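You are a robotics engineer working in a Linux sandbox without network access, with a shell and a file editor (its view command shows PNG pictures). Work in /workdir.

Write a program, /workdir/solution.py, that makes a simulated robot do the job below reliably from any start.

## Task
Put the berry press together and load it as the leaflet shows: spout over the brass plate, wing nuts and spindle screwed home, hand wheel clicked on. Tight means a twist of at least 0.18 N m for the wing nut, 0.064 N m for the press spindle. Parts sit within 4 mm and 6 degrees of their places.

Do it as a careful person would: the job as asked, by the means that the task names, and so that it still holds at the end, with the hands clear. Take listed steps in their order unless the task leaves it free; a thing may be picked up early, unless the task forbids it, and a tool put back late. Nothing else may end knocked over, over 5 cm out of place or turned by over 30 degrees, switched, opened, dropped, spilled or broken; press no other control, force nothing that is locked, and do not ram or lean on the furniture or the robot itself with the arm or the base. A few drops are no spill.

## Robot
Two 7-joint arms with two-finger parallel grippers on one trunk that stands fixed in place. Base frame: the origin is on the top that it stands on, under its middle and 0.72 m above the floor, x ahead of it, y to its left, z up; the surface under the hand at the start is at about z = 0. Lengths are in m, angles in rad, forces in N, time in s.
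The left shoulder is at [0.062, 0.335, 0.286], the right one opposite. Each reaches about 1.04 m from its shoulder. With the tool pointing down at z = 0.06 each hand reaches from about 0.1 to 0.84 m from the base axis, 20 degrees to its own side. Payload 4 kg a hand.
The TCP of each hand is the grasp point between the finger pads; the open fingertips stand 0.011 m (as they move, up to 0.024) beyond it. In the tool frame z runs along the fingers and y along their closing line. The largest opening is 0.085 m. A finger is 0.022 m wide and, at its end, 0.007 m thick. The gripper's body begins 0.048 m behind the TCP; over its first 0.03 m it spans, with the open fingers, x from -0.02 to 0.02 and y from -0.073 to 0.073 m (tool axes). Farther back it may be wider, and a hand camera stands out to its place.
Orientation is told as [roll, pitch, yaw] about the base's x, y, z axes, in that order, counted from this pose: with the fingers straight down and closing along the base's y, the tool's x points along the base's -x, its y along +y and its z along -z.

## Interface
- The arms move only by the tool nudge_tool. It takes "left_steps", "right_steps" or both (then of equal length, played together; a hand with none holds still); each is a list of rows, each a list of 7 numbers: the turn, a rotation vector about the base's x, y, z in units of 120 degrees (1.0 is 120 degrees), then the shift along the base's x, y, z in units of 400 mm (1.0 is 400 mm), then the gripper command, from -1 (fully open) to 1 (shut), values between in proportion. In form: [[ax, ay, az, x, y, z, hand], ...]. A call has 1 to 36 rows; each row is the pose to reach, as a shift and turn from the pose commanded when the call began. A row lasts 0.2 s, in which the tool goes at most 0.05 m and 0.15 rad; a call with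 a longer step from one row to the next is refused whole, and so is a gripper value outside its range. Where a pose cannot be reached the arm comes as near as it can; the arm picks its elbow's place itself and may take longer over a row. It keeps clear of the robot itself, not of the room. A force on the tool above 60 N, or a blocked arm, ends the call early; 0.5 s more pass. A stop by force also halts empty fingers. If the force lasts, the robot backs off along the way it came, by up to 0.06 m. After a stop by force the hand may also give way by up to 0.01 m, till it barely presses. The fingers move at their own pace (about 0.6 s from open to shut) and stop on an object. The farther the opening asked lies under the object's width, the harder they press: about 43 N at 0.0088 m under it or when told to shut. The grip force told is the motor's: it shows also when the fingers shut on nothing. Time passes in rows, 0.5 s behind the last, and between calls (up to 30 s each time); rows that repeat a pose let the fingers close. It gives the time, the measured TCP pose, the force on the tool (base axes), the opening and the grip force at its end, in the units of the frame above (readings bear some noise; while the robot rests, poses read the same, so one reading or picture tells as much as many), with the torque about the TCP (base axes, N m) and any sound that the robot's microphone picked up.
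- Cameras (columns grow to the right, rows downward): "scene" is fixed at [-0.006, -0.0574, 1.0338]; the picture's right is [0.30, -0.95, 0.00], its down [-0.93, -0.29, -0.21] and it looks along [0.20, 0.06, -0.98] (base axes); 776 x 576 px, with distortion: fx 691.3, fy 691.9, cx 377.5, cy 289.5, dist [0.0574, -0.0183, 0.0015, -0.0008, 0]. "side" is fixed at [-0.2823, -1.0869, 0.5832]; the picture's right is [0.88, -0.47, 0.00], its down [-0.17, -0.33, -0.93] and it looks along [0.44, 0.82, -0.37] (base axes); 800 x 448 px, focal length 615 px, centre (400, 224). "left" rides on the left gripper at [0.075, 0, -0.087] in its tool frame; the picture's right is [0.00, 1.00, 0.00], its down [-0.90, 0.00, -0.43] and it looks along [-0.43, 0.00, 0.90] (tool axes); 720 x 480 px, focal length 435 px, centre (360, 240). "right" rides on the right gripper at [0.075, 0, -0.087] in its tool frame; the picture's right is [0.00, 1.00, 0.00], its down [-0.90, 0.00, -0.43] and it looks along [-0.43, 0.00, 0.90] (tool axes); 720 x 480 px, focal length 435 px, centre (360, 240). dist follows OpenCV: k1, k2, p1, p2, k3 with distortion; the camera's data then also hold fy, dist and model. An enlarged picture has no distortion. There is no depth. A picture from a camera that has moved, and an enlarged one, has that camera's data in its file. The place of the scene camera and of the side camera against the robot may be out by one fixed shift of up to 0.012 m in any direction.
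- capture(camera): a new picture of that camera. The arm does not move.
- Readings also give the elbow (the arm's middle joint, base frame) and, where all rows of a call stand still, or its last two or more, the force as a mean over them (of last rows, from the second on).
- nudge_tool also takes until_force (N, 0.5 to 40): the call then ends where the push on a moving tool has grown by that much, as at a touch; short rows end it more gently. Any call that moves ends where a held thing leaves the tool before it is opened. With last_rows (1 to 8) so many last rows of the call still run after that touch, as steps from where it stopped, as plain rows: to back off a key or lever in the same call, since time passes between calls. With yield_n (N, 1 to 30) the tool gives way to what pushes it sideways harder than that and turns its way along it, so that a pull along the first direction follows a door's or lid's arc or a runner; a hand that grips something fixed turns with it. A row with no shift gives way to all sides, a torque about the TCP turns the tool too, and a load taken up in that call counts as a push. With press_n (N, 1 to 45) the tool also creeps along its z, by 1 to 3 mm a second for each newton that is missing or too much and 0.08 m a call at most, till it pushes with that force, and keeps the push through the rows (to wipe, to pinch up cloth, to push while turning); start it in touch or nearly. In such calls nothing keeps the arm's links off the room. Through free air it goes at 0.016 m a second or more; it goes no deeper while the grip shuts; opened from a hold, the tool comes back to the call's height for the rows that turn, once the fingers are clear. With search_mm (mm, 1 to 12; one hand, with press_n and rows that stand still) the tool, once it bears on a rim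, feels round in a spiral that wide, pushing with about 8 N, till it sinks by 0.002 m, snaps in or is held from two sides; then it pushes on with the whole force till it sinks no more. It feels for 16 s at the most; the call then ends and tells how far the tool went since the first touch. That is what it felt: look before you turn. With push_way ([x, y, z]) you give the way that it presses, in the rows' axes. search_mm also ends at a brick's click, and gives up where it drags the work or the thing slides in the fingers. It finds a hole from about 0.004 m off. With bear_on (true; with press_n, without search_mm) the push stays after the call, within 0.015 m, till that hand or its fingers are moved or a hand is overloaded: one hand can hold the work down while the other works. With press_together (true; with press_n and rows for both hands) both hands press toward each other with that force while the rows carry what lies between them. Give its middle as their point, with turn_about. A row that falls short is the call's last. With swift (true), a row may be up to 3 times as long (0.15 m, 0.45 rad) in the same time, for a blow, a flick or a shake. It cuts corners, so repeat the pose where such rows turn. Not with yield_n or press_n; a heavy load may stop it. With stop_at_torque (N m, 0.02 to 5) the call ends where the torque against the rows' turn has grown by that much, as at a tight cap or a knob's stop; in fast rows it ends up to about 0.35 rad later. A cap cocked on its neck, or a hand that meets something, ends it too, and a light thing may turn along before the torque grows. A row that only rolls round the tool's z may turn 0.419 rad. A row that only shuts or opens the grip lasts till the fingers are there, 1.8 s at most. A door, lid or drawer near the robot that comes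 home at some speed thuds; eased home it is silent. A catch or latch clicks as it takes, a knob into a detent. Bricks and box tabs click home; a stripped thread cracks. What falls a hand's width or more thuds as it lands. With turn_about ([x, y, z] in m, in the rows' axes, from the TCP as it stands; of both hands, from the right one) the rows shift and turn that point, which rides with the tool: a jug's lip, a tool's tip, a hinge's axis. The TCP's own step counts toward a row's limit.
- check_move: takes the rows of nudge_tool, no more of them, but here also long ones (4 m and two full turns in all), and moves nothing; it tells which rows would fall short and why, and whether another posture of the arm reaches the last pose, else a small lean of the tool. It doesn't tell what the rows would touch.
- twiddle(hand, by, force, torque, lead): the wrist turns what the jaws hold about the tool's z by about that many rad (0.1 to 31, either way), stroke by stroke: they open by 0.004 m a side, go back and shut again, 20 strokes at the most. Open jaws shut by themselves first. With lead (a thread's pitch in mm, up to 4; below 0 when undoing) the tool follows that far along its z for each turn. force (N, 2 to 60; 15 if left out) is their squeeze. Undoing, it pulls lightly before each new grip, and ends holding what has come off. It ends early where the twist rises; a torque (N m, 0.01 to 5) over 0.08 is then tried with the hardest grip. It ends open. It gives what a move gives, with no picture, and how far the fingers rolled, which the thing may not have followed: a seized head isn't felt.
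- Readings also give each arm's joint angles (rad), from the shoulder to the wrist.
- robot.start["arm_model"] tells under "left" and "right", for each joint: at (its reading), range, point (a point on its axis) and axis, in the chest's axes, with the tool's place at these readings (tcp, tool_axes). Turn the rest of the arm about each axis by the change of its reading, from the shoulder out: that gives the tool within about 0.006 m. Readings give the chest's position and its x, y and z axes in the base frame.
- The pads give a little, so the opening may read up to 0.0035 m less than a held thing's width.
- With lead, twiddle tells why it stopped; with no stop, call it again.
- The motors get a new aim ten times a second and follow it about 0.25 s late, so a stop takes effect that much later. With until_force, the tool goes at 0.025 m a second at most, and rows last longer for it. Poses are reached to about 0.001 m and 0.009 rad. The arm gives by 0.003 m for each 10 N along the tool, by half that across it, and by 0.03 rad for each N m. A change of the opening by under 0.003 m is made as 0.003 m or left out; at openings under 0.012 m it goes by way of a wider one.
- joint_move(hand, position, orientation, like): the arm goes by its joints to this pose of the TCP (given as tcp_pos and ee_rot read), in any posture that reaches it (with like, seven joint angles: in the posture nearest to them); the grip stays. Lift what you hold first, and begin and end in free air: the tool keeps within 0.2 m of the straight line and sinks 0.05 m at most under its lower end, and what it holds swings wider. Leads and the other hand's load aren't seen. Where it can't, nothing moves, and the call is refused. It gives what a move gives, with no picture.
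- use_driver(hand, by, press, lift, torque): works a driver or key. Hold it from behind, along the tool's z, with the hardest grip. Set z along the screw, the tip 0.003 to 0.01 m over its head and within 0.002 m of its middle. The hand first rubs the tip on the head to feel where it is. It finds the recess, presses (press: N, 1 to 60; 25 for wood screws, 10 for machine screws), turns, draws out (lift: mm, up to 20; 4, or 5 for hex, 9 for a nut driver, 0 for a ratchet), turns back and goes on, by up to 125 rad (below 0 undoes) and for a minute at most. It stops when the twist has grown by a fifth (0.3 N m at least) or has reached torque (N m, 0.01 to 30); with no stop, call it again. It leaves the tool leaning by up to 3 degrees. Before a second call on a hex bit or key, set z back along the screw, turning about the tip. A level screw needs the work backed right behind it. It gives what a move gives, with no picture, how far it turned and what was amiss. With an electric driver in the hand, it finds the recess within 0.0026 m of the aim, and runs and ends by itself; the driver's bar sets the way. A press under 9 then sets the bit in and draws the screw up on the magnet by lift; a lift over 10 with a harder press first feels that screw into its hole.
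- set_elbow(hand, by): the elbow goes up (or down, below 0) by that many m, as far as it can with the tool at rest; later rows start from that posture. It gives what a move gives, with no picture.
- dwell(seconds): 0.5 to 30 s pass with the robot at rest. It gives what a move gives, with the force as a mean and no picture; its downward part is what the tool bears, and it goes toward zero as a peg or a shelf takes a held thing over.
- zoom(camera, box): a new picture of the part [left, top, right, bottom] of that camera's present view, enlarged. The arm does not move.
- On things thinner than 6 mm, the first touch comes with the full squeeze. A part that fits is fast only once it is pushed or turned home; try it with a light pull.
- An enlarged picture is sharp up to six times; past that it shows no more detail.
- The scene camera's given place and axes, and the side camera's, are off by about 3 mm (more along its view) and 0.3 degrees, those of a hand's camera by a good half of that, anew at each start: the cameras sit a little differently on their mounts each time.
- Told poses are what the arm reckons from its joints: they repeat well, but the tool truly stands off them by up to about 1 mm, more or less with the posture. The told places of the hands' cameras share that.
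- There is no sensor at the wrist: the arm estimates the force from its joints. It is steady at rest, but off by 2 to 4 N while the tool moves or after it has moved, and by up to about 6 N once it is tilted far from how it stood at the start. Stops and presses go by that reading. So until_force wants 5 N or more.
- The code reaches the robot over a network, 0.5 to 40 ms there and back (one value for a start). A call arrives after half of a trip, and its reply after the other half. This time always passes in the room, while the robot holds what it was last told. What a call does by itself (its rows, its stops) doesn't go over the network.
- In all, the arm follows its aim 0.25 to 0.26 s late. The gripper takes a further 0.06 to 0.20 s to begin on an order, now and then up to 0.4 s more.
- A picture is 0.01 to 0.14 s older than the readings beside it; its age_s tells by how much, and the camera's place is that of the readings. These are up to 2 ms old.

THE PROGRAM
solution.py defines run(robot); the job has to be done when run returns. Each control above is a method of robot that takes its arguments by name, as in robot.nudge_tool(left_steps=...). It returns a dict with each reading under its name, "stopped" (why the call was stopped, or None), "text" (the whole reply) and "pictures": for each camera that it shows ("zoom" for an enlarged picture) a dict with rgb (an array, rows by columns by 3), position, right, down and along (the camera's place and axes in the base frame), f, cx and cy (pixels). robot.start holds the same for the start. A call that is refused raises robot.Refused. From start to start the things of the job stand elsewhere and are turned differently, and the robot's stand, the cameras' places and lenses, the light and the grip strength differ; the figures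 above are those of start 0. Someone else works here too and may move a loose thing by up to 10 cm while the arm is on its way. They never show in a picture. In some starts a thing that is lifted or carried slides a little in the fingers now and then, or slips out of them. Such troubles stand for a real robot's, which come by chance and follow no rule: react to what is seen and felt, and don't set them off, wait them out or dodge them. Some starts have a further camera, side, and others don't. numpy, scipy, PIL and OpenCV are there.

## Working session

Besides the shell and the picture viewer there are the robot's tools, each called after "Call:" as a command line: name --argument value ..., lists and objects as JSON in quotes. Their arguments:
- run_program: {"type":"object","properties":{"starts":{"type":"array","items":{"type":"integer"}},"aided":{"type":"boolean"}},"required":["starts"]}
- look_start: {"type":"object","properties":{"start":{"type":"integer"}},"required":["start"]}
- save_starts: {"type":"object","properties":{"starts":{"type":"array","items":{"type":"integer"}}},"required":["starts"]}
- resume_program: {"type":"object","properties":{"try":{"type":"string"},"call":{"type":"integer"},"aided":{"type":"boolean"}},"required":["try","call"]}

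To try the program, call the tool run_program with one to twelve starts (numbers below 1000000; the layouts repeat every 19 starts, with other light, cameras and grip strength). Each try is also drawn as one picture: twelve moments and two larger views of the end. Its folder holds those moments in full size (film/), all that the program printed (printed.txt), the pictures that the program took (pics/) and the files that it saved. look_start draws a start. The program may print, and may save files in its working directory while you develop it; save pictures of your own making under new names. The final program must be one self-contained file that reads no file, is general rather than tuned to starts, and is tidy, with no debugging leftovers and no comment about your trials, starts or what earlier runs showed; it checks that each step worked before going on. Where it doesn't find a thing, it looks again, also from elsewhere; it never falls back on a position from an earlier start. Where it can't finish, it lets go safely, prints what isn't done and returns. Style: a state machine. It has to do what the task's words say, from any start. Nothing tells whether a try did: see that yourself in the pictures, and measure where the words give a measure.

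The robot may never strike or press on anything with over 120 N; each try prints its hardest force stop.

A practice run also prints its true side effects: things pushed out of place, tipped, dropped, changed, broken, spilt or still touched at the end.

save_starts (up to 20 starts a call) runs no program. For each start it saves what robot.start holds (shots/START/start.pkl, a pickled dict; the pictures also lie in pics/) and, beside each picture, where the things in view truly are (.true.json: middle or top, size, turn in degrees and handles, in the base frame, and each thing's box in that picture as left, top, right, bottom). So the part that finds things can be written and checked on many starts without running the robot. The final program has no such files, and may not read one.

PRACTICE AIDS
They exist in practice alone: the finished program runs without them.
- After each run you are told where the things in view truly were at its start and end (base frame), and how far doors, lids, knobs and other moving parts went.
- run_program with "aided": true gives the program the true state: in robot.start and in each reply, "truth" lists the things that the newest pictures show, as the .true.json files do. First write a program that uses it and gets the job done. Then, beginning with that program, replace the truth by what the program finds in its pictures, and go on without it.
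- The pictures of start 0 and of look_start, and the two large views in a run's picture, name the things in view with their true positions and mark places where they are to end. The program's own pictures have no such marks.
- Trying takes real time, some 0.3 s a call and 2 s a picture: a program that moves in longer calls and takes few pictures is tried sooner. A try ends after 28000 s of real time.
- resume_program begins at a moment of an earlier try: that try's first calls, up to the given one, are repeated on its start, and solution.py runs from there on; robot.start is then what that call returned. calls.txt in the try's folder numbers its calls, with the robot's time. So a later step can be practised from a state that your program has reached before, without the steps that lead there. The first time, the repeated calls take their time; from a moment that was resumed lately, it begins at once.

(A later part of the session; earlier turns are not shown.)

Call:
run_program --starts '[0,1,2,3,4,5,6,7,9,10]' --aided true

```text
start 0: the program ran to its end; ended at 339 s after 237 calls; force stops 0; side effects: none; picture: runs/021_start0/film.png
truly, at the start (base frame, m): press foot middle [0.298, -0.034, 0.07], turned -92.0 degrees; juice pan middle [0.364, 0.184, 0.022], turned 174.0 degrees; strainer plate middle [0.209, 0.131, 0.015], turned -17.0 degrees; slatted cage middle [0.215, 0.292, 0.04], turned 26.0 degrees; berry pouch middle [0.214, -0.212, 0.025], turned 1.0 degrees; press plate middle [0.168, -0.3, 0.012], turned -87.0 degrees; thrust block middle [0.244, -0.31, 0.021], turned 135.0 degrees; press yoke middle [0.392, -0.249, 0.019], turned 172.0 degrees; wing nut middle [0.313, -0.422, 0.02], turned 4.0 degrees; wing nut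 middle [0.392, -0.19, 0.01], turned -52.0 degrees; press spindle middle [0.476, -0.336, 0.017], turned -22.0 degrees; hand wheel middle [0.486, 0.251, 0.019], turned 1.0 degrees; right berry press parts board middle [0.344, -0.315, 0.019], turned -103.0 degrees; berry press leaflet middle [0.623, -0.021, 0.133], turned -90.0 degrees; left berry press parts board middle [0.355, 0.239, 0.005], turned -88.0 degrees
truly, at the end (base frame, m): press foot middle [0.298, -0.034, 0.07], turned -92.0 degrees; juice pan middle [0.291, -0.034, 0.026], turned -92.0 degrees; strainer plate middle [0.304, -0.034, 0.025], turned -12.0 degrees; slatted cage middle [0.304, -0.035, 0.052], turned 61.0 degrees; berry pouch middle [0.301, -0.033, 0.05], turned -74.0 degrees; press plate middle [0.168, -0.3, 0.012], turned -87.0 degrees; thrust block middle [0.244, -0.31, 0.021], turned 135.0 degrees; press yoke middle [0.392, -0.249, 0.019], turned 172.0 degrees; wing nut middle [0.313, -0.422, 0.02], turned 4.0 degrees; wing nut middle [0.392, -0.19, 0.01], turned -52.0 degrees; press spindle middle [0.476, -0.336, 0.017], turned -22.0 degrees; hand wheel middle [0.486, 0.251, 0.019], turned 1.0 degrees; right berry press parts board middle [0.344, -0.315, 0.019], turned -103.0 degrees; left berry press parts board middle [0.355, 0.239, 0.005], turned -88.0 degrees
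174 verify Setback: the berry pouch does not sit right.
189 pick Setback: no hand can get at the berry pouch.
204 pick Setback: no hand can get at the berry pouch.
219 pick Setback: no hand can get at the berry pouch.
234 pick Setback: no hand can get at the berry pouch.
Not done: berry pouch, press plate, thrust block, press yoke, wing nut, wing nut, press spindle, hand wheel.
fitted 3/11 real 662 cpu 109

start 1: the program ran to its end; ended at 331 s after 246 calls; force stops 0; side effects: none; picture: runs/021_start1/film.png
truly, at the start (base frame, m): press foot middle [0.214, 0.059, 0.07], turned -179.0 degrees; juice pan middle [0.38, 0.223, 0.022], turned -101.0 degrees; strainer plate middle [0.217, 0.226, 0.017], turned -175.0 degrees; slatted cage middle [0.164, 0.431, 0.036], turned -78.0 degrees; berry pouch middle [0.207, -0.084, 0.028], turned -23.0 degrees; press plate middle [0.195, -0.355, 0.012], turned 17.0 degrees; thrust block middle [0.13, -0.214, 0.011], turned 42.0 degrees; press yoke middle [0.435, -0.269, 0.019], turned 106.0 degrees; wing nut middle [0.276, -0.198, 0.02], turned 97.0 degrees; wing nut middle [0.263, -0.301, 0.02], turned -26.0 degrees; press spindle middle [0.332, -0.301, 0.019], turned -31.0 degrees; hand wheel middle [0.4, 0.403, 0.019], turned -90.0 degrees; berry press leaflet middle [0.572, 0.07, 0.133], turned -90.0 degrees; left berry press parts board middle [0.31, 0.323, 0.005], turned -90.0 degrees; right berry press parts board middle [0.297, -0.19, 0.019], turned -90.0 degrees
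truly, at the end (base frame, m): press foot middle [0.214, 0.059, 0.07], turned -179.0 degrees; juice pan middle [0.213, 0.066, 0.026], turned -179.0 degrees; strainer plate middle [0.214, 0.053, 0.025], turned 177.0 degrees; slatted cage middle [0.214, 0.053, 0.052], turned -164.0 degrees; berry pouch middle [0.216, 0.055, 0.05], turned -38.0 degrees; press plate middle [0.195, -0.355, 0.012], turned 17.0 degrees; thrust block middle [0.13, -0.214, 0.011], turned 42.0 degrees; press yoke middle [0.435, -0.269, 0.019], turned 106.0 degrees; wing nut middle [0.276, -0.198, 0.02], turned 97.0 degrees; wing nut middle [0.263, -0.301, 0.02], turned -26.0 degrees; press spindle middle [0.332, -0.302, 0.019], turned -31.0 degrees; hand wheel middle [0.4, 0.403, 0.019], turned -90.0 degrees; left berry press parts board middle [0.31, 0.323, 0.005], turned -90.0 degrees
183 verify Setback: the berry pouch does not sit right.
198 pick Setback: no hand can get at the berry pouch.
213 pick Setback: no hand can get at the berry pouch.
228 pick Setback: no hand can get at the berry pouch.
243 pick Setback: no hand can get at the berry pouch.
Not done: berry pouch, press plate, thrust block, press yoke, wing nut, wing nut, press spindle, hand wheel.
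fitted 3/11 real 665 cpu 104

start 2: the program ran to its end; ended at 775 s after 563 calls; force stops 0; side effects: none; picture: runs/021_start2/film.png
truly, at the start (base frame, m): press foot middle [0.317, 0.103, 0.07], turned -159.0 degrees; juice pan middle [0.37, 0.319, 0.022], turned -154.0 degrees; strainer plate middle [0.24, 0.277, 0.017], turned -88.0 degrees; slatted cage middle [0.186, 0.443, 0.036], turned 126.0 degrees; berry pouch middle [0.197, -0.058, 0.023], turned 56.0 degrees; press plate middle [0.165, -0.166, 0.012], turned 51.0 degrees; thrust block middle [0.201, -0.308, 0.011], turned 3.0 degrees; press yoke middle [0.325, -0.139, 0.019], turned -54.0 degrees; wing nut middle [0.453, -0.249, 0.02], turned 70.0 degrees; wing nut middle [0.432, -0.185, 0.02], turned -74.0 degrees; press spindle middle [0.496, 0.007, 0.013], turned 70.0 degrees; hand wheel middle [0.477, 0.479, 0.019], turned -32.0 degrees; right berry press parts board middle [0.357, -0.145, 0.019], turned -90.0 degrees; left berry press parts board middle [0.357, 0.383, 0.005], turned -87.0 degrees; berry press leaflet middle [0.622, 0.12, 0.133], turned -90.0 degrees
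truly, at the end (base frame, m): press foot middle [0.358, 0.18, 0.07], turned 110.0 degrees; juice pan middle [0.364, 0.182, 0.026], turned 110.0 degrees; strainer plate middle [0.353, 0.179, 0.025], turned 179.0 degrees; slatted cage middle [0.354, 0.179, 0.052], turned -142.0 degrees; berry pouch middle [0.351, 0.179, 0.05], turned -29.0 degrees; press plate middle [0.355, 0.179, 0.08], turned -5.0 degrees; thrust block middle [0.354, 0.179, 0.089], turned -76.0 degrees; press yoke middle [0.351, 0.179, 0.121], turned 110.0 degrees; wing nut middle [0.374, 0.113, 0.133], turned 94.0 degrees; wing nut middle [0.349, -0.004, 0.007], turned -169.0 degrees; press spindle middle [0.496, 0.007, 0.013], turned 70.0 degrees; hand wheel middle [0.487, 0.498, 0.019], turned -36.0 degrees; left berry press parts board middle [0.36, 0.412, 0.005], turned -92.0 degrees
182 verify Setback: the berry pouch does not sit right.
197 pick Setback: no hand can get at the berry pouch.
212 pick Setback: no hand can get at the berry pouch.
441 verify Setback: the wing nut is not to be seen in its place.
REFUSED nudge_tool was refused: row 1 steps farther than a row can; nothing moved
463 start_thread Setback: nudge_tool was refused: row 1 steps farther than a row can; nothing moved.
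465 put_down Setback: the left arm did not arrive (stopped in row 4 (left hand): the held thing left the tool; the commanded pose is now the measured one).
543 lower Setback: the wing nut does not go down into its place.
560 locate Setback: the wing nut is not where it was seen.
Not done: wing nut, wing nut, press spindle, hand wheel.
fitted 7/11 real 1270 cpu 133

start 3: the program ran to its end; ended at 193 s after 131 calls; force stops 0; side effects: none; picture: runs/021_start3/film.png
truly, at the start (base frame, m): press foot middle [0.279, -0.042, 0.07], turned -167.0 degrees; juice pan middle [0.352, 0.169, 0.022], turned -50.0 degrees; strainer plate middle [0.204, 0.19, 0.015], turned 80.0 degrees; slatted cage middle [0.197, 0.334, 0.036], turned 134.0 degrees; berry pouch middle [0.248, -0.221, 0.028], turned -113.0 degrees; press plate middle [0.253, -0.458, 0.012], turned -16.0 degrees; thrust block middle [0.179, -0.363, 0.011], turned -56.0 degrees; press yoke middle [0.351, -0.409, 0.019], turned -77.0 degrees; wing nut middle [0.473, -0.266, 0.02], turned -40.0 degrees; wing nut middle [0.399, -0.236, 0.02], turned -116.0 degrees; press spindle middle [0.379, -0.143, 0.011], turned 90.0 degrees; hand wheel middle [0.376, 0.368, 0.015], turned -76.0 degrees; berry press leaflet middle [0.622, -0.03, 0.133], turned -90.0 degrees; left berry press parts board middle [0.357, 0.235, 0.005], turned -90.0 degrees; right berry press parts board middle [0.369, -0.303, 0.019], turned -90.0 degrees
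truly, at the end (base frame, m): press foot middle [0.279, -0.042, 0.07], turned -167.0 degrees; juice pan middle [0.352, 0.169, 0.022], turned -50.0 degrees; strainer plate middle [0.204, 0.19, 0.015], turned 80.0 degrees; slatted cage middle [0.197, 0.334, 0.036], turned 134.0 degrees; berry pouch middle [0.248, -0.221, 0.028], turned -113.0 degrees; press plate middle [0.253, -0.458, 0.012], turned -16.0 degrees; thrust block middle [0.179, -0.363, 0.011], turned -56.0 degrees; press yoke middle [0.351, -0.409, 0.019], turned -77.0 degrees; wing nut middle [0.473, -0.266, 0.02], turned -40.0 degrees; wing nut middle [0.399, -0.236, 0.02], turned -116.0 degrees; press spindle middle [0.379, -0.143, 0.011], turned 90.0 degrees; hand wheel middle [0.376, 0.368, 0.015], turned -76.0 degrees; right berry press parts board middle [0.369, -0.303, 0.019], turned -90.0 degrees; left berry press parts board middle [0.357, 0.235, 0.005], turned -90.0 degrees
55 pick Setback: the fingers did not close on the juice pan.
74 pick Setback: the fingers did not close on the juice pan.
93 pick Setback: the fingers did not close on the juice pan.
111 pick Setback: the fingers met something on the way to the juice pan.
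128 pick Setback: the fingers met something on the way to the juice pan.
Not done: juice pan, strainer plate, slatted cage, berry pouch, press plate, thrust block, press yoke, wing nut, wing nut, press spindle, hand wheel.
fitted 0/11 real 347 cpu 46

start 4: the program ran to its end; ended at 351 s after 210 calls; force stops 0; side effects: none; picture: runs/021_start4/film.png
truly, at the start (base frame, m): press foot middle [0.317, 0.02, 0.07], turned -90.0 degrees; juice pan middle [0.402, 0.221, 0.022], turned -155.0 degrees; strainer plate middle [0.225, 0.217, 0.017], turned 161.0 degrees; slatted cage middle [0.208, 0.353, 0.04], turned -150.0 degrees; berry pouch middle [0.178, -0.194, 0.018], turned 80.0 degrees; press plate middle [0.193, -0.325, 0.017], turned 25.0 degrees; thrust block middle [0.206, -0.397, 0.011], turned -13.0 degrees; press yoke middle [0.347, -0.308, 0.019], turned -120.0 degrees; wing nut middle [0.512, -0.218, 0.01], turned -154.0 degrees; wing nut middle [0.338, -0.111, 0.011], turned -93.0 degrees; press spindle middle [0.454, -0.358, 0.017], turned -151.0 degrees; hand wheel middle [0.411, 0.412, 0.019], turned 11.0 degrees; berry press leaflet middle [0.622, 0.02, 0.133], turned -90.0 degrees; left berry press parts board middle [0.322, 0.298, 0.005], turned -87.0 degrees; right berry press parts board middle [0.357, -0.245, 0.019], turned -90.0 degrees
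truly, at the end (base frame, m): press foot middle [0.317, 0.02, 0.07], turned -90.0 degrees; juice pan middle [0.312, 0.02, 0.026], turned -89.0 degrees; strainer plate middle [0.225, 0.217, 0.017], turned 161.0 degrees; slatted cage middle [0.208, 0.353, 0.04], turned -150.0 degrees; berry pouch middle [0.178, -0.194, 0.018], turned 80.0 degrees; press plate middle [0.193, -0.325, 0.017], turned 25.0 degrees; thrust block middle [0.206, -0.397, 0.011], turned -13.0 degrees; press yoke middle [0.347, -0.308, 0.019], turned -120.0 degrees; wing nut middle [0.512, -0.218, 0.01], turned -154.0 degrees; wing nut middle [0.338, -0.111, 0.011], turned -93.0 degrees; press spindle middle [0.454, -0.358, 0.017], turned -151.0 degrees; hand wheel middle [0.411, 0.412, 0.019], turned 11.0 degrees; left berry press parts board middle [0.322, 0.298, 0.005], turned -87.0 degrees; right berry press parts board middle [0.357, -0.245, 0.019], turned -90.0 degrees
60 carry Setback: the left arm did not arrive (stopped in row 3 (left hand): the held thing left the tool; the commanded pose is now the measured one).
111 carry Setback: the left arm did not arrive (stopped in row 18 (left hand): the held thing left the tool; the commanded pose is now the measured one).
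143 aim Setback: the juice pan has not been seen.
176 aim Setback: the juice pan has not been seen.
207 aim Setback: the juice pan has not been seen.
Not done: juice pan, strainer plate, slatted cage, berry pouch, press plate, thrust block, press yoke, wing nut, wing nut, press spindle, hand wheel.
fitted 0/11 real 665 cpu 151

start 5: the program ran to its end; ended at 648 s after 494 calls; force stops 0; side effects: none; picture: runs/021_start5/film.png
truly, at the start (base frame, m): press foot middle [0.362, -0.056, 0.07], turned 96.0 degrees; juice pan middle [0.423, 0.163, 0.022], turned -171.0 degrees; strainer plate middle [0.168, 0.149, 0.007], turned -50.0 degrees; slatted cage middle [0.209, 0.289, 0.038], turned 52.0 degrees; berry pouch middle [0.225, -0.185, 0.028], turned -114.0 degrees; press plate middle [0.191, -0.405, 0.017], turned 136.0 degrees; thrust block middle [0.183, -0.301, 0.011], turned 27.0 degrees; press yoke middle [0.328, -0.397, 0.019], turned 98.0 degrees; wing nut middle [0.512, -0.347, 0.008], turned 76.0 degrees; wing nut middle [0.443, -0.276, 0.02], turned -166.0 degrees; press spindle middle [0.507, -0.384, 0.019], turned 18.0 degrees; hand wheel middle [0.447, 0.344, 0.019], turned 7.0 degrees; berry press leaflet middle [0.618, -0.032, 0.133], turned -89.0 degrees; right berry press parts board middle [0.357, -0.295, 0.019], turned -90.0 degrees; left berry press parts board middle [0.361, 0.244, 0.005], turned -91.0 degrees
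truly, at the end (base frame, m): press foot middle [0.362, -0.056, 0.07], turned 96.0 degrees; juice pan middle [0.368, -0.055, 0.026], turned 95.0 degrees; strainer plate middle [0.355, -0.056, 0.025], turned -47.0 degrees; slatted cage middle [0.356, -0.056, 0.052], turned 144.0 degrees; berry pouch middle [0.358, -0.058, 0.05], turned -99.0 degrees; press plate middle [0.357, -0.057, 0.08], turned -176.0 degrees; thrust block middle [0.356, -0.057, 0.089], turned -49.0 degrees; press yoke middle [0.355, -0.056, 0.121], turned -84.0 degrees; wing nut middle [0.512, -0.347, 0.008], turned 76.0 degrees; wing nut middle [0.443, -0.276, 0.02], turned -166.0 degrees; press spindle middle [0.507, -0.384, 0.019], turned 17.0 degrees; hand wheel middle [0.447, 0.344, 0.019], turned 7.0 degrees; right berry press parts board middle [0.357, -0.295, 0.019], turned -90.0 degrees; left berry press parts board middle [0.361, 0.244, 0.005], turned -91.0 degrees
92 pick Setback: the strainer plate is no longer where it was seen.
107 locate Setback: the strainer plate is not where it was seen.
160 carry Setback: the right arm finds no way to bring the strainer plate to the press.
264 verify Setback: the berry pouch does not sit right.
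279 pick Setback: no hand can get at the berry pouch.
301 verify Setback: the berry pouch does not sit right.
438 pick Setback: no hand can get at the wing nut.
451 pick Setback: no hand can get at the wing nut.
464 pick Setback: no hand can get at the wing nut.
477 pick Setback: no hand can get at the wing nut.
490 pick Setback: no hand can get at the wing nut.
Not done: wing nut, wing nut, press spindle, hand wheel.
fitted 7/11 real 1010 cpu 154

start 6: the program ran to its end; ended at 344 s after 245 calls; force stops 0; side effects: none; picture: runs/021_start6/film.png
truly, at the start (base frame, m): press foot middle [0.239, 0.066, 0.07], turned -76.0 degrees; juice pan middle [0.425, 0.215, 0.022], turned 108.0 degrees; strainer plate middle [0.206, 0.26, 0.015], turned -48.0 degrees; slatted cage middle [0.224, 0.404, 0.04], turned -130.0 degrees; berry pouch middle [0.257, -0.123, 0.028], turned -75.0 degrees; press plate middle [0.177, -0.268, 0.012], turned 80.0 degrees; thrust block middle [0.22, -0.339, 0.011], turned -15.0 degrees; press yoke middle [0.47, -0.236, 0.019], turned -176.0 degrees; wing nut middle [0.372, -0.165, 0.02], turned -132.0 degrees; wing nut middle [0.38, -0.063, 0.012], turned 128.0 degrees; press spindle middle [0.502, -0.29, 0.016], turned -9.0 degrees; hand wheel middle [0.432, 0.437, 0.019], turned -174.0 degrees; left berry press parts board middle [0.355, 0.323, 0.005], turned -85.0 degrees; berry press leaflet middle [0.621, 0.045, 0.133], turned -90.0 degrees; right berry press parts board middle [0.357, -0.195, 0.019], turned -90.0 degrees
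truly, at the end (base frame, m): press foot middle [0.239, 0.066, 0.07], turned -76.0 degrees; juice pan middle [0.233, 0.066, 0.026], turned -76.0 degrees; strainer plate middle [0.246, 0.068, 0.025], turned 56.0 degrees; slatted cage middle [0.248, 0.068, 0.052], turned 168.0 degrees; berry pouch middle [0.251, 0.068, 0.05], turned -50.0 degrees; press plate middle [0.177, -0.268, 0.012], turned 80.0 degrees; thrust block middle [0.22, -0.339, 0.011], turned -15.0 degrees; press yoke middle [0.47, -0.236, 0.019], turned -176.0 degrees; wing nut middle [0.372, -0.165, 0.02], turned -132.0 degrees; wing nut middle [0.38, -0.063, 0.012], turned 128.0 degrees; press spindle middle [0.502, -0.29, 0.016], turned -9.0 degrees; hand wheel middle [0.432, 0.437, 0.019], turned -174.0 degrees; left berry press parts board middle [0.355, 0.323, 0.005], turned -85.0 degrees
182 verify Setback: the berry pouch does not sit right.
197 pick Setback: no hand can get at the berry pouch.
212 pick Setback: no hand can get at the berry pouch.
227 pick Setback: no hand can get at the berry pouch.
242 pick Setback: no hand can get at the berry pouch.
Not done: berry pouch, press plate, thrust block, press yoke, wing nut, wing nut, press spindle, hand wheel.
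fitted 3/11 real 680 cpu 106

start 7: the program ran to its end; ended at 345 s after 239 calls; force stops 0; side effects: none; picture: runs/021_start7/film.png
truly, at the start (base frame, m): press foot middle [0.344, 0.129, 0.07], turned -111.0 degrees; juice pan middle [0.352, 0.378, 0.022], turned 56.0 degrees; strainer plate middle [0.197, 0.32, 0.014], turned -177.0 degrees; slatted cage middle [0.171, 0.468, 0.036], turned 35.0 degrees; berry pouch middle [0.2, -0.04, 0.024], turned 54.0 degrees; press plate middle [0.221, -0.263, 0.022], turned -165.0 degrees; thrust block middle [0.203, -0.179, 0.016], turned -169.0 degrees; press yoke middle [0.342, -0.145, 0.019], turned -90.0 degrees; wing nut middle [0.291, -0.003, 0.007], turned -157.0 degrees; wing nut middle [0.39, -0.014, 0.01], turned 161.0 degrees; press spindle middle [0.588, -0.154, 0.012], turned -18.0 degrees; hand wheel middle [0.364, 0.514, 0.019], turned 151.0 degrees; left berry press parts board middle [0.349, 0.408, 0.005], turned -83.0 degrees; right berry press parts board middle [0.357, -0.145, 0.019], turned -90.0 degrees; berry press leaflet middle [0.616, 0.162, 0.133], turned -90.0 degrees
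truly, at the end (base frame, m): press foot middle [0.344, 0.129, 0.07], turned -111.0 degrees; juice pan middle [0.338, 0.131, 0.026], turned -111.0 degrees; strainer plate middle [0.35, 0.127, 0.025], turned -134.0 degrees; slatted cage middle [0.351, 0.127, 0.052], turned -110.0 degrees; berry pouch middle [0.354, 0.128, 0.05], turned 29.0 degrees; press plate middle [0.221, -0.263, 0.022], turned -165.0 degrees; thrust block middle [0.203, -0.179, 0.016], turned -169.0 degrees; press yoke middle [0.342, -0.145, 0.019], turned -90.0 degrees; wing nut middle [0.291, -0.003, 0.007], turned -157.0 degrees; wing nut middle [0.39, -0.014, 0.01], turned 161.0 degrees; press spindle middle [0.588, -0.154, 0.012], turned -18.0 degrees; hand wheel middle [0.364, 0.514, 0.019], turned 151.0 degrees; left berry press parts board middle [0.349, 0.408, 0.005], turned -83.0 degrees
176 verify Setback: the berry pouch does not sit right.
191 pick Setback: no hand can get at the berry pouch.
206 pick Setback: no hand can get at the berry pouch.
221 pick Setback: no hand can get at the berry pouch.
236 pick Setback: no hand can get at the berry pouch.
Not done: berry pouch, press plate, thrust block, press yoke, wing nut, wing nut, press spindle, hand wheel.
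fitted 3/11 real 657 cpu 107

start 9: the program ran to its end; ended at 352 s after 279 calls; force stops 0; side effects: none; picture: runs/021_start9/film.png
truly, at the start (base frame, m): press foot middle [0.235, -0.04, 0.07], turned -23.0 degrees; juice pan middle [0.314, 0.316, 0.022], turned 88.0 degrees; strainer plate middle [0.255, 0.17, 0.017], turned -117.0 degrees; slatted cage middle [0.169, 0.315, 0.035], turned -136.0 degrees; berry pouch middle [0.2, -0.2, 0.024], turned -122.0 degrees; press plate middle [0.262, -0.303, 0.022], turned -90.0 degrees; thrust block middle [0.208, -0.401, 0.018], turned 54.0 degrees; press yoke middle [0.342, -0.295, 0.019], turned -90.0 degrees; wing nut middle [0.507, -0.305, 0.013], turned -12.0 degrees; wing nut middle [0.475, -0.216, 0.02], turned -166.0 degrees; press spindle middle [0.457, -0.422, 0.015], turned -54.0 degrees; hand wheel middle [0.456, 0.168, 0.019], turned 11.0 degrees; berry press leaflet middle [0.629, 0.0, 0.133], turned -90.0 degrees; right berry press parts board middle [0.357, -0.295, 0.019], turned -90.0 degrees; left berry press parts board middle [0.349, 0.276, 0.005], turned -86.0 degrees
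truly, at the end (base frame, m): press foot middle [0.235, -0.04, 0.07], turned -23.0 degrees; juice pan middle [0.234, -0.045, 0.026], turned -23.0 degrees; strainer plate middle [0.239, -0.033, 0.025], turned -144.0 degrees; slatted cage middle [0.239, -0.032, 0.052], turned -110.0 degrees; berry pouch middle [0.237, -0.03, 0.05], turned -151.0 degrees; press plate middle [0.238, -0.032, 0.08], turned -35.0 degrees; thrust block middle [0.208, -0.401, 0.018], turned 54.0 degrees; press yoke middle [0.342, -0.295, 0.019], turned -90.0 degrees; wing nut middle [0.507, -0.305, 0.013], turned -12.0 degrees; wing nut middle [0.475, -0.216, 0.02], turned -166.0 degrees; press spindle middle [0.457, -0.422, 0.015], turned -50.0 degrees; hand wheel middle [0.456, 0.168, 0.019], turned 11.0 degrees; right berry press parts board middle [0.357, -0.295, 0.019], turned -90.0 degrees; left berry press parts board middle [0.349, 0.276, 0.005], turned -86.0 degrees
170 verify Setback: the berry pouch does not sit right.
235 locate Setback: the left hand finds no place to look from.
246 locate Setback: the left hand finds no place to look from.
256 locate Setback: the left hand finds no place to look from.
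266 locate Setback: the left hand finds no place to look from.
276 locate Setback: the left hand finds no place to look from.
Not done: thrust block, press yoke, wing nut, wing nut, press spindle, hand wheel.
fitted 5/11 real 632 cpu 85

start 10: the program ran to its end; ended at 381 s after 262 calls; force stops 0; side effects: none; picture: runs/021_start10/film.png
truly, at the start (base frame, m): press foot middle [0.318, -0.02, 0.07], turned 144.0 degrees; juice pan middle [0.378, 0.22, 0.022], turned -25.0 degrees; strainer plate middle [0.209, 0.206, 0.017], turned -92.0 degrees; slatted cage middle [0.204, 0.368, 0.036], turned -101.0 degrees; berry pouch middle [0.252, -0.192, 0.028], turned 78.0 degrees; press plate middle [0.173, -0.375, 0.012], turned -27.0 degrees; thrust block middle [0.189, -0.301, 0.011], turned 66.0 degrees; press yoke middle [0.327, -0.35, 0.019], turned 99.0 degrees; wing nut middle [0.351, -0.152, 0.007], turned -169.0 degrees; wing nut middle [0.509, -0.278, 0.012], turned -44.0 degrees; press spindle middle [0.428, -0.42, 0.015], turned -135.0 degrees; hand wheel middle [0.319, 0.365, 0.016], turned -173.0 degrees; berry press leaflet middle [0.622, -0.03, 0.133], turned -90.0 degrees; right berry press parts board middle [0.357, -0.295, 0.019], turned -90.0 degrees; left berry press parts board middle [0.348, 0.235, 0.005], turned -94.0 degrees
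truly, at the end (base frame, m): press foot middle [0.318, -0.02, 0.07], turned 144.0 degrees; juice pan middle [0.322, -0.015, 0.026], turned 145.0 degrees; strainer plate middle [0.315, -0.026, 0.025], turned -142.0 degrees; slatted cage middle [0.316, -0.026, 0.052], turned -132.0 degrees; berry pouch middle [0.313, -0.027, 0.05], turned 88.0 degrees; press plate middle [0.173, -0.375, 0.012], turned -27.0 degrees; thrust block middle [0.189, -0.301, 0.011], turned 66.0 degrees; press yoke middle [0.327, -0.35, 0.019], turned 99.0 degrees; wing nut middle [0.351, -0.152, 0.007], turned -169.0 degrees; wing nut middle [0.509, -0.278, 0.012], turned -44.0 degrees; press spindle middle [0.428, -0.42, 0.015], turned -135.0 degrees; hand wheel middle [0.319, 0.365, 0.016], turned -173.0 degrees; right berry press parts board middle [0.357, -0.295, 0.019], turned -90.0 degrees; left berry press parts board middle [0.348, 0.235, 0.005], turned -94.0 degrees
99 pick Setback: the strainer plate did not come up with the hand.
199 verify Setback: the berry pouch does not sit right.
214 pick Setback: no hand can get at the berry pouch.
229 pick Setback: no hand can get at the berry pouch.
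244 pick Setback: no hand can get at the berry pouch.
259 pick Setback: no hand can get at the berry pouch.
Not done: berry pouch, press plate, thrust block, press yoke, wing nut, wing nut, press spindle, hand wheel.
fitted 3/11 real 705 cpu 107
```

```bash
cd /workdir; sed -n '/WING NUT/,$p' runs/021_start2/log.txt | cut -c1-215 | head -120
```

```text
[329 t432 cpu106] NEXT_PART WING NUT right
[329 t432 cpu106] AIM WING NUT right
   fit82 measure_press press foot s 0.64 d [ 0.1  0.2 -0.2] r [ 0.  0. -0.] at [319.2  96.3  -0.2] tilt 0.0 yaw -159.1 err [-0.3 -0.1 -0.7] ttilt 0
[334 t436 cpu107] LOCATE WING NUT right
   fit83 locate wing nut s 0.73 d [ 1.5 -0.5 -0.1] r [ 0.9  1.4 -1.2] at [ 452.9 -249.2   10.3] tilt 0.6 yaw 70.0 err [ 0.  -0.2 -0.2] ttilt 0
[339 t442 cpu107] PICK WING NUT right
   take right w 35.8 cost 0.70 final True lean 0 worldlean 1 q [ 0.44  0.59  0.34  1.98 -0.32  0.64 -0.24]
   fit84 take wing nut s 0.80 d [ 0.  -0.2  0. ] r [ 0.  0. -0.] at [ 453.1 -249.3   10.2] tilt 0.6 yaw 70.0 err [ 0.2 -0.3 -0.3] ttilt 0
    # 343 nudge_tool right {'until_force': 8} [] z 40.5 F [2.4 1.3 0. ] M [-0.31  0.48  0.05] gap 48.0 grip 0.0 q7 -0.211
    # 344 nudge_tool right {} [] z 40.5 F [2.3 1.4 0.5] M [-0.32  0.48  0.03] gap 36.0 grip 48.6 q7 -0.211
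   fit85 _see_held wing nut s 0.75 d [ 0.5 -0.   1.6] r [-0. -0.  0.] at [ 452.5 -248.3    8.8] tilt 0.7 yaw 70.1 err [-0.4  0.7 -1.7] ttilt 0
   fit86 _see_held wing nut s 0.77 d [ 0.5 -0.   1.8] r [ 1.1  0.2 -0.3] at [ 452.5 -248.1    8.6] tilt 1.0 yaw 69.7 err [-0.5  0.7 -1.9] ttilt 0
    # 346 nudge_tool right {'until_force': 10} [] z 65.6 F [ 0.7  0.2 -1.1] M [-0.09  0.16 -0.05] gap 36.0 grip 48.0 q7 -0.215
[346 t452 cpu108] CARRY WING NUT right
   fit87 _see_held wing nut s 0.80 d [ 0.5 -0.1  1.7] r [-0. -0.  0.] at [383.6 121.6 148.3] tilt 0.1 yaw -84.1 err [ 0.6 -0.4 -1.2] ttilt 1
   fit88 _see_held wing nut s 0.81 d [ 0.5 -0.1  1.3] r [-0.3 -0.2 -0.2] at [383.4 121.6 148.6] tilt 0.2 yaw -83.8 err [ 0.4 -0.5 -0.9] ttilt 1
    # 351 nudge_tool right {} [] z 179.8 F [-0.1 -0.3 -1.3] M [-0.08  0.01  0.08] gap 36.0 grip 48.3 q7 2.044
   fit89 check_press press foot s 0.68 d [-0.2  0.3  0. ] r [ 0.   0.  -0.1] at [318.9  96.6   0. ] tilt 0.0 yaw -159.3 err [-0.5  0.1 -0.6] ttilt 0
[352 t462 cpu109] LOWER WING NUT right
    # 353 nudge_tool right {'until_force': 6} ['stopped in row 10 (right hand): FORCE'] z 161.9 F [0.3 0.5 0.7] M [-0.09  0.1   0.08] gap 36.0 grip 48.6 q7 2.033
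[353 t465 cpu109] START_THREAD WING NUT right
    # 354 nudge_tool right {'press_n': 3} [] z 161.5 F [1.5 4.4 1.8] M [-0.26  0.08  0.09] gap 36.0 grip 48.6 q7 -0.396
    # 355 nudge_tool right {'press_n': 3} [] z 161.1 F [4.  2.2 1.8] M [-0.07  0.32  0.06] gap 36.0 grip 48.6 q7 -2.1
    # 356 nudge_tool right {} [] z 160.7 F [ 1.8  1.3 -0.5] M [-0.32  0.32  0.05] gap 45.6 grip 0.1 q7 -2.101
[356 t475 cpu109] SCREW WING NUT right
    # 358 nudge_tool right {} [] z 158.6 F [2.3 1.4 1.1] M [-0.13  0.49  0.02] gap 16.0 grip 48.7 q7 -1.166
    # 359 nudge_tool right {'stop_at_torque': 0.5} [] z 158.5 F [5.2 4.8 0.1] M [0.12 0.19 0.  ] gap 16.0 grip 48.6 q7 -2.089
    # 360 nudge_tool right {} [] z 158.5 F [ 0.7 -0.9  0. ] M [-0.03  0.2   0.03] gap 46.3 grip 0.1 q7 -2.091
    # 362 nudge_tool right {} [] z 158.7 F [ 2.2 -0.3 -1.4] M [-0.07  0.52  0.05] gap 46.3 grip 0.1 q7 0.0
    # 363 nudge_tool right {} [] z 158.5 F [4.6 3.8 0.2] M [-0.29  0.13 -0.04] gap 16.0 grip 48.8 q7 -0.005
    # 364 nudge_tool right {'stop_at_torque': 0.5} [] z 157.8 F [ 4.7  1.4 -1.4] M [ 0.01  0.08 -0.03] gap 16.0 grip 49.2 q7 -1.744
    # 365 nudge_tool right {'stop_at_torque': 0.5} [] z 157.7 F [6.1 1.6 0.1] M [0.07 0.35 0.07] gap 16.0 grip 49.2 q7 -1.991
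    # 366 nudge_tool right {} [] z 157.7 F [ 2.2 -0.9  0. ] M [-0.02  0.38  0.03] gap 46.3 grip 0.0 q7 -1.99
    # 368 nudge_tool right {} [] z 157.7 F [ 0.5  1.5 -0.1] M [-0.37  0.16  0.03] gap 46.3 grip 0.1 q7 0.045
    # 369 nudge_tool right {} [] z 158.0 F [5.  2.1 0.6] M [-0.06  0.12  0.07] gap 16.0 grip 48.8 q7 0.045
    # 370 nudge_tool right {'stop_at_torque': 0.5} [] z 157.4 F [ 3.5  1.  -0.4] M [ 0.14 -0.02  0.11] gap 16.0 grip 48.7 q7 -1.653
    # 371 nudge_tool right {'stop_at_torque': 0.5} [] z 157.3 F [4.2 2.5 0.8] M [-0.1   0.03 -0.02] gap 16.0 grip 48.7 q7 -1.897
    # 372 nudge_tool right {} [] z 157.3 F [0.2 0.4 0.8] M [-0.18  0.09 -0.05] gap 46.3 grip 0.0 q7 -1.897
    # 374 nudge_tool right {} [] z 157.2 F [ 0.5 -0.1 -1. ] M [-0.1   0.15  0.01] gap 46.3 grip 0.2 q7 0.054
    # 375 nudge_tool right {} [] z 157.2 F [ 3.7  1.1 -1.4] M [-0.05  0.02  0.05] gap 16.0 grip 49.2 q7 0.045
    # 376 nudge_tool right {'stop_at_torque': 0.5} [] z 156.6 F [5.  2.5 0.4] M [-0.02  0.23  0.08] gap 16.0 grip 48.8 q7 -1.651
    # 377 nudge_tool right {'stop_at_torque': 0.5} [] z 156.6 F [ 6.5  3.7 -0.8] M [0.02 0.23 0.1 ] gap 16.0 grip 48.5 q7 -1.899
    # 378 nudge_tool right {} [] z 156.6 F [ 1.9 -0.3 -0.7] M [-0.12  0.29  0.06] gap 46.3 grip 0.0 q7 -1.899
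    # 380 nudge_tool right {} [] z 156.9 F [1.1 0.3 0. ] M [-0.21  0.15  0.  ] gap 46.3 grip 0.1 q7 0.044
    # 381 nudge_tool right {} [] z 156.4 F [ 3.7  1.7 -0.8] M [-0.1  -0.09 -0.02] gap 16.0 grip 49.2 q7 0.044
    # 382 nudge_tool right {'stop_at_torque': 0.5} [] z 155.9 F [4.7 1.7 1. ] M [-0.14  0.25  0.08] gap 16.0 grip 48.6 q7 -1.648
    # 383 nudge_tool right {'stop_at_torque': 0.5} [] z 155.8 F [4.6 1.6 0.6] M [-0.06  0.12 -0.01] gap 16.0 grip 48.5 q7 -1.897
    # 384 nudge_tool right {} [] z 155.8 F [ 0.8 -0.1  0.6] M [-0.15  0.2  -0.02] gap 46.3 grip 0.1 q7 -1.897
    # 386 nudge_tool right {} [] z 156.0 F [ 1.  -0.4 -1.6] M [-0.16  0.18 -0.03] gap 46.3 grip 0.1 q7 0.051
    # 387 nudge_tool right {} [] z 155.5 F [4.1 3.2 0.1] M [-0.3   0.13  0.01] gap 16.0 grip 48.9 q7 0.047
    # 388 nudge_tool right {'stop_at_torque': 0.5} [] z 155.1 F [4.7 0.7 0.1] M [0.04 0.26 0.01] gap 16.0 grip 48.8 q7 -1.642
    # 389 nudge_tool right {'stop_at_torque': 0.5} [] z 155.0 F [ 4.4  2.9 -1.9] M [-0.17  0.04  0.07] gap 16.0 grip 48.3 q7 -1.895
    # 390 nudge_tool right {} [] z 155.0 F [ 0.2  1.  -1.8] M [-0.24  0.1   0.07] gap 46.3 grip 0.0 q7 -1.894
    # 392 nudge_tool right {} [] z 155.6 F [ 1.5  0.9 -0.6] M [-0.22  0.21 -0.05] gap 46.3 grip 0.0 q7 0.045
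    # 393 nudge_tool right {} [] z 155.6 F [4.  2.4 0.5] M [-0.12  0.04 -0.1 ] gap 16.0 grip 48.8 q7 0.047
    # 394 nudge_tool right {'stop_at_torque': 0.5} [] z 155.0 F [ 5.1  2.4 -0.6] M [-0.28  0.14  0.01] gap 16.0 grip 48.8 q7 -1.653
    # 395 nudge_tool right {'stop_at_torque': 0.5} [] z 155.0 F [4.4 0.4 0.1] M [-0.1   0.11  0.08] gap 16.0 grip 48.8 q7 -1.894
    # 396 nudge_tool right {} [] z 154.8 F [ 0.9  1.1 -0.7] M [-0.33  0.18  0.01] gap 46.3 grip 0.1 q7 -1.899
    # 398 nudge_tool right {} [] z 155.1 F [1.5 0.8 0.8] M [-0.37  0.24  0.07] gap 46.3 grip 0.0 q7 0.045
    # 399 nudge_tool right {} [] z 154.7 F [ 3.   1.9 -0.4] M [-0.23 -0.08  0.  ] gap 16.0 grip 48.8 q7 0.047
    # 400 nudge_tool right {'stop_at_torque': 0.5} [] z 153.9 F [ 4.1  2.4 -2.1] M [-0.21  0.14  0.04] gap 16.0 grip 48.9 q7 -1.653
    # 401 nudge_tool right {'stop_at_torque': 0.5} [] z 153.8 F [ 5.6  1.8 -0.7] M [-0.04  0.18  0.01] gap 16.0 grip 48.9 q7 -1.887
    # 402 nudge_tool right {} [] z 153.8 F [ 1.6 -0.4 -0.8] M [-0.11  0.25  0.  ] gap 46.3 grip 0.1 q7 -1.887
    # 404 nudge_tool right {} [] z 154.7 F [ 0.6 -0.3  0.2] M [-0.07  0.18  0.06] gap 46.3 grip 0.0 q7 0.049
    # 405 nudge_tool right {} [] z 154.4 F [ 4.   1.6 -1.2] M [-0.02  0.04  0.08] gap 16.0 grip 49.3 q7 0.049
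    # 406 nudge_tool right {'stop_at_torque': 0.5} [] z 153.6 F [ 4.5  1.4 -0.1] M [-0.12  0.18 -0.01] gap 16.0 grip 48.9 q7 -1.648
    # 407 nudge_tool right {'stop_at_torque': 0.5} [] z 153.6 F [ 5.6  2.8 -0.5] M [-0.2   0.34 -0.08] gap 16.0 grip 48.7 q7 -1.888
    # 408 nudge_tool right {} [] z 153.7 F [1.3 0.6 0.2] M [-0.22  0.26 -0.02] gap 46.3 grip 0.1 q7 -1.89
    # 410 nudge_tool right {} [] z 154.1 F [0.7 0.9 0. ] M [-0.27  0.09 -0.12] gap 46.3 grip 0.1 q7 0.042
    # 411 nudge_tool right {} [] z 153.8 F [ 4.1  2.  -0.2] M [-0.13  0.19 -0.06] gap 16.0 grip 49.1 q7 0.042
    # 412 nudge_tool right {'stop_at_torque': 0.5} [] z 153.3 F [3.4 2.8 0.1] M [-0.26  0.23  0.02] gap 16.0 grip 48.6 q7 -2.445
    # 413 nudge_tool right {'stop_at_torque': 0.5} [] z 153.1 F [4.8 1.5 1.1] M [-0.11  0.32 -0.06] gap 16.0 grip 49.1 q7 -2.806
    # 414 nudge_tool right {} [] z 153.1 F [-0.2 -0.8  0.7] M [-0.03  0.02  0.03] gap 46.3 grip 0.1 q7 -2.806
    # 416 nudge_tool right {} [] z 153.0 F [0.9 1.  0.4] M [-0.33  0.28 -0.02] gap 46.3 grip 0.0 q7 -0.016
    # 417 nudge_tool right {} [] z 153.0 F [4.6 2.5 0.2] M [-0.15  0.12  0.02] gap 16.0 grip 49.2 q7 -0.014
    # 418 nudge_tool right {'stop_at_torque': 0.5} [] z 152.4 F [ 4.1  2.7 -0.7] M [-0.13  0.23 -0.03] gap 16.0 grip 48.9 q7 -2.583
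    # 419 nudge_tool right {'stop_at_torque': 0.5} [] z 152.4 F [ 2.7  2.  -1.5] M [-0.16 -0.06  0.18] gap 16.0 grip 48.2 q7 -2.922
    # 420 nudge_tool right {} [] z 152.1 F [0.6 0.2 0.4] M [-0.18  0.16  0.03] gap 46.3 grip 0.1 q7 -2.927
    # 422 nudge_tool right {} [] z 152.1 F [ 1.4  1.2 -0.6] M [-0.39  0.22  0.04] gap 46.3 grip 0.1 q7 0.0
    # 423 nudge_tool right {} [] z 152.2 F [ 5.2  2.5 -1.4] M [-0.4   0.19 -0.02] gap 16.0 grip 48.9 q7 0.0
    # 424 nudge_tool right {'stop_at_torque': 0.5} ['stopped in row 6 (right hand): the torque grew by the amount asked; the commanded pose is now the measured one'] z 151.9 F [ 1.2 -0.4 -1.6] M [-0.15  0.21 -0.15] 
    # 425 nudge_tool right {} [] z 151.9 F [ 2.   0.9 -0.8] M [-0.18  0.38  0.04] gap 46.1 grip 0.1 q7 -0.829
    # 427 nudge_tool right {} [] z 154.3 F [-0.2  2.2  0.5] M [-0.13  0.19 -0.16] gap 14.8 grip 49.0 q7 -0.819
    # 429 nudge_tool right {} [] z 154.3 F [ 1.9  1.5 -0.8] M [-0.29  0.23 -0.01] gap 46.1 grip 0.1 q7 -1.007
    # 431 nudge_tool right {} [] z 154.2 F [-0.2 -0.4 -0.1] M [-0.2   0.    0.24] gap 15.3 grip 48.5 q7 -0.981
    # 432 nudge_tool right {} [] z 154.2 F [2.9 1.2 1.4] M [-0.33  0.15  0.88] gap 15.3 grip 48.5 q7 -1.145
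    # 433 nudge_tool right {} [] z 154.1 F [ 1.4  0.4 -0.8] M [-0.26  0.27  0.09] gap 46.1 grip 0.1 q7 -1.171
[434 t599 cpu109] VERIFY WING NUT right
   fit90 measure_press press foot s 0.67 d [ 0.1  0.2 -0.3] r [0. 0. 0.] at [319.3  96.5  -0.3] tilt 0.0 yaw -159.1 err [-0.2  0.  -0.9] ttilt 0
   fit91 measure_press wing nut s 0.38 d [ 0.3  0.4 -0.1] r [-1.3  0.8  0.8] at [383.8 121.  123.9] tilt 1.6 yaw 115.5 err [-0.1  0.3  0.4] ttilt 0
  [441] SETBACK in verify wing nut: the wing nut is not to be seen in its place
[441 t603 cpu110] RECOVER WING NUT right
    # 445 joint_move right {} [] z 379.8 F [ 0.4  1.1 -1.3] M [-0.31  0.12 -0.03] gap 85.3 grip 0.1 q7 0.026
[445 t615 cpu110] NEXT_PART WING NUT right
[445 t615 cpu110] AIM WING NUT right
   fit92 measure_press press foot s 0.62 d [ 1.   0.6 -0.4] r [0.  0.  0.1] at [320.2  97.1  -0.4] tilt 0.0 yaw -159.1 err [ 0.7  0.7 -1. ] ttilt 0
[450 t620 cpu111] LOCATE WING NUT left
   fit93 locate wing nut s 0.78 d [ 0.9  1.1 -0.2] r [  0.3   0.2 118.6] at [384.5 122.  123.8] tilt 0.3 yaw -126.7 err [0.6 1.  0.3] ttilt 0
[455 t624 cpu112] PICK WING NUT left
   take left w 16 cost 0.45 final True lean 0 worldlean 0 q [ 0.33  0.36 -0.3   1.88  0.12  0.93 -1.61]
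   fit94 take wing nut s 0.78 d [0.3 0.1 0. ] r [-0.  0.  0.] at [384.7 121.8 123.8] tilt 0.3 yaw -126.7 err [0.8 0.8 0.3] ttilt 0
    # 459 nudge_tool left {'until_force': 8} [] z 153.0 F [-0.3 -0.1 -0.7] M [ 0.02 -0.2   0.21] gap 27.6 grip 0.0 q7 -1.63
    # 460 nudge_tool left {} [] z 153.2 F [ 1.1 -0.6 -1. ] M [-0.01 -0.22  0.22] gap 16.0 grip 36.6 q7 -1.632
   fit95 _see_held wing nut s 0.69 d [-0.1 -0.  -0.1] r [0. 0. 0.] at [384.8 122.  124.4] tilt 0.4 yaw -126.9 err [0.9 1.1 0.9] ttilt 0
   fit96 _see_held wing nut s 0.69 d [-0.1  0.   0.1] r [-0.1 -0.2  0. ] at [384.8 121.9 124.2] tilt 0.7 yaw -126.9 err [0.8 1.  0.7] ttilt 0
[461 t632 cpu113] START_THREAD WING NUT left
    # 462 nudge_tool left {'press_n': 3} [] z 151.9 F [-6.1 -3.  -0.5] M [ 0.02 -0.05  0.89] gap 16.8 grip 41.0 q7 0.677
REFUSED nudge_tool was refused: row 1 steps farther than a row can; nothing moved
  [463] SETBACK in start_thread wing nut: nudge_tool was refused: row 1 steps farther than a row can; nothing moved
[463 t637 cpu113] RECOVER WING NUT left
[463 t637 cpu113] PUT_DOWN WING NUT left
    # 465 nudge_tool left {} ['stopped in row 4 (left hand): the held thing left the tool; the commanded pose is now the measured one'] z 199.3 F [0.5 0.2 0.6] M [ 0.08 -0.09 -0.01] gap 7.1 grip 0.0 q7 0.712
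  [465] SETBACK in put_down wing nut: the left arm did not arrive (stopped in row 4 (left hand): the held thing left the tool; the commanded pose is now the measured one)
[465 t638 cpu113] RECOVER WING NUT left
    # 466 nudge_tool left {} [] z 199.5 F [ 0.7  0.2 -0.1] M [ 0.07 -0.08  0.02] gap 7.1 grip 0.1 q7 0.71
[469 t645 cpu113] SURVEY WING NUT left
    # 470 nudge_tool right {} [] z 379.7 F [ 0.5  1.5 -1.3] M [-0.39  0.09 -0.02] gap 85.3 grip 0.0 q7 0.026
    # 485 nudge_tool left {} [] z 380.1 F [ 1.3 -0.4 -0.1] M [0.36 0.12 0.07] gap 84.8 grip 0.1 q7 -0.105
[497 t669 cpu127] NEXT_PART WING NUT left
[497 t669 cpu127] AIM WING NUT left
```

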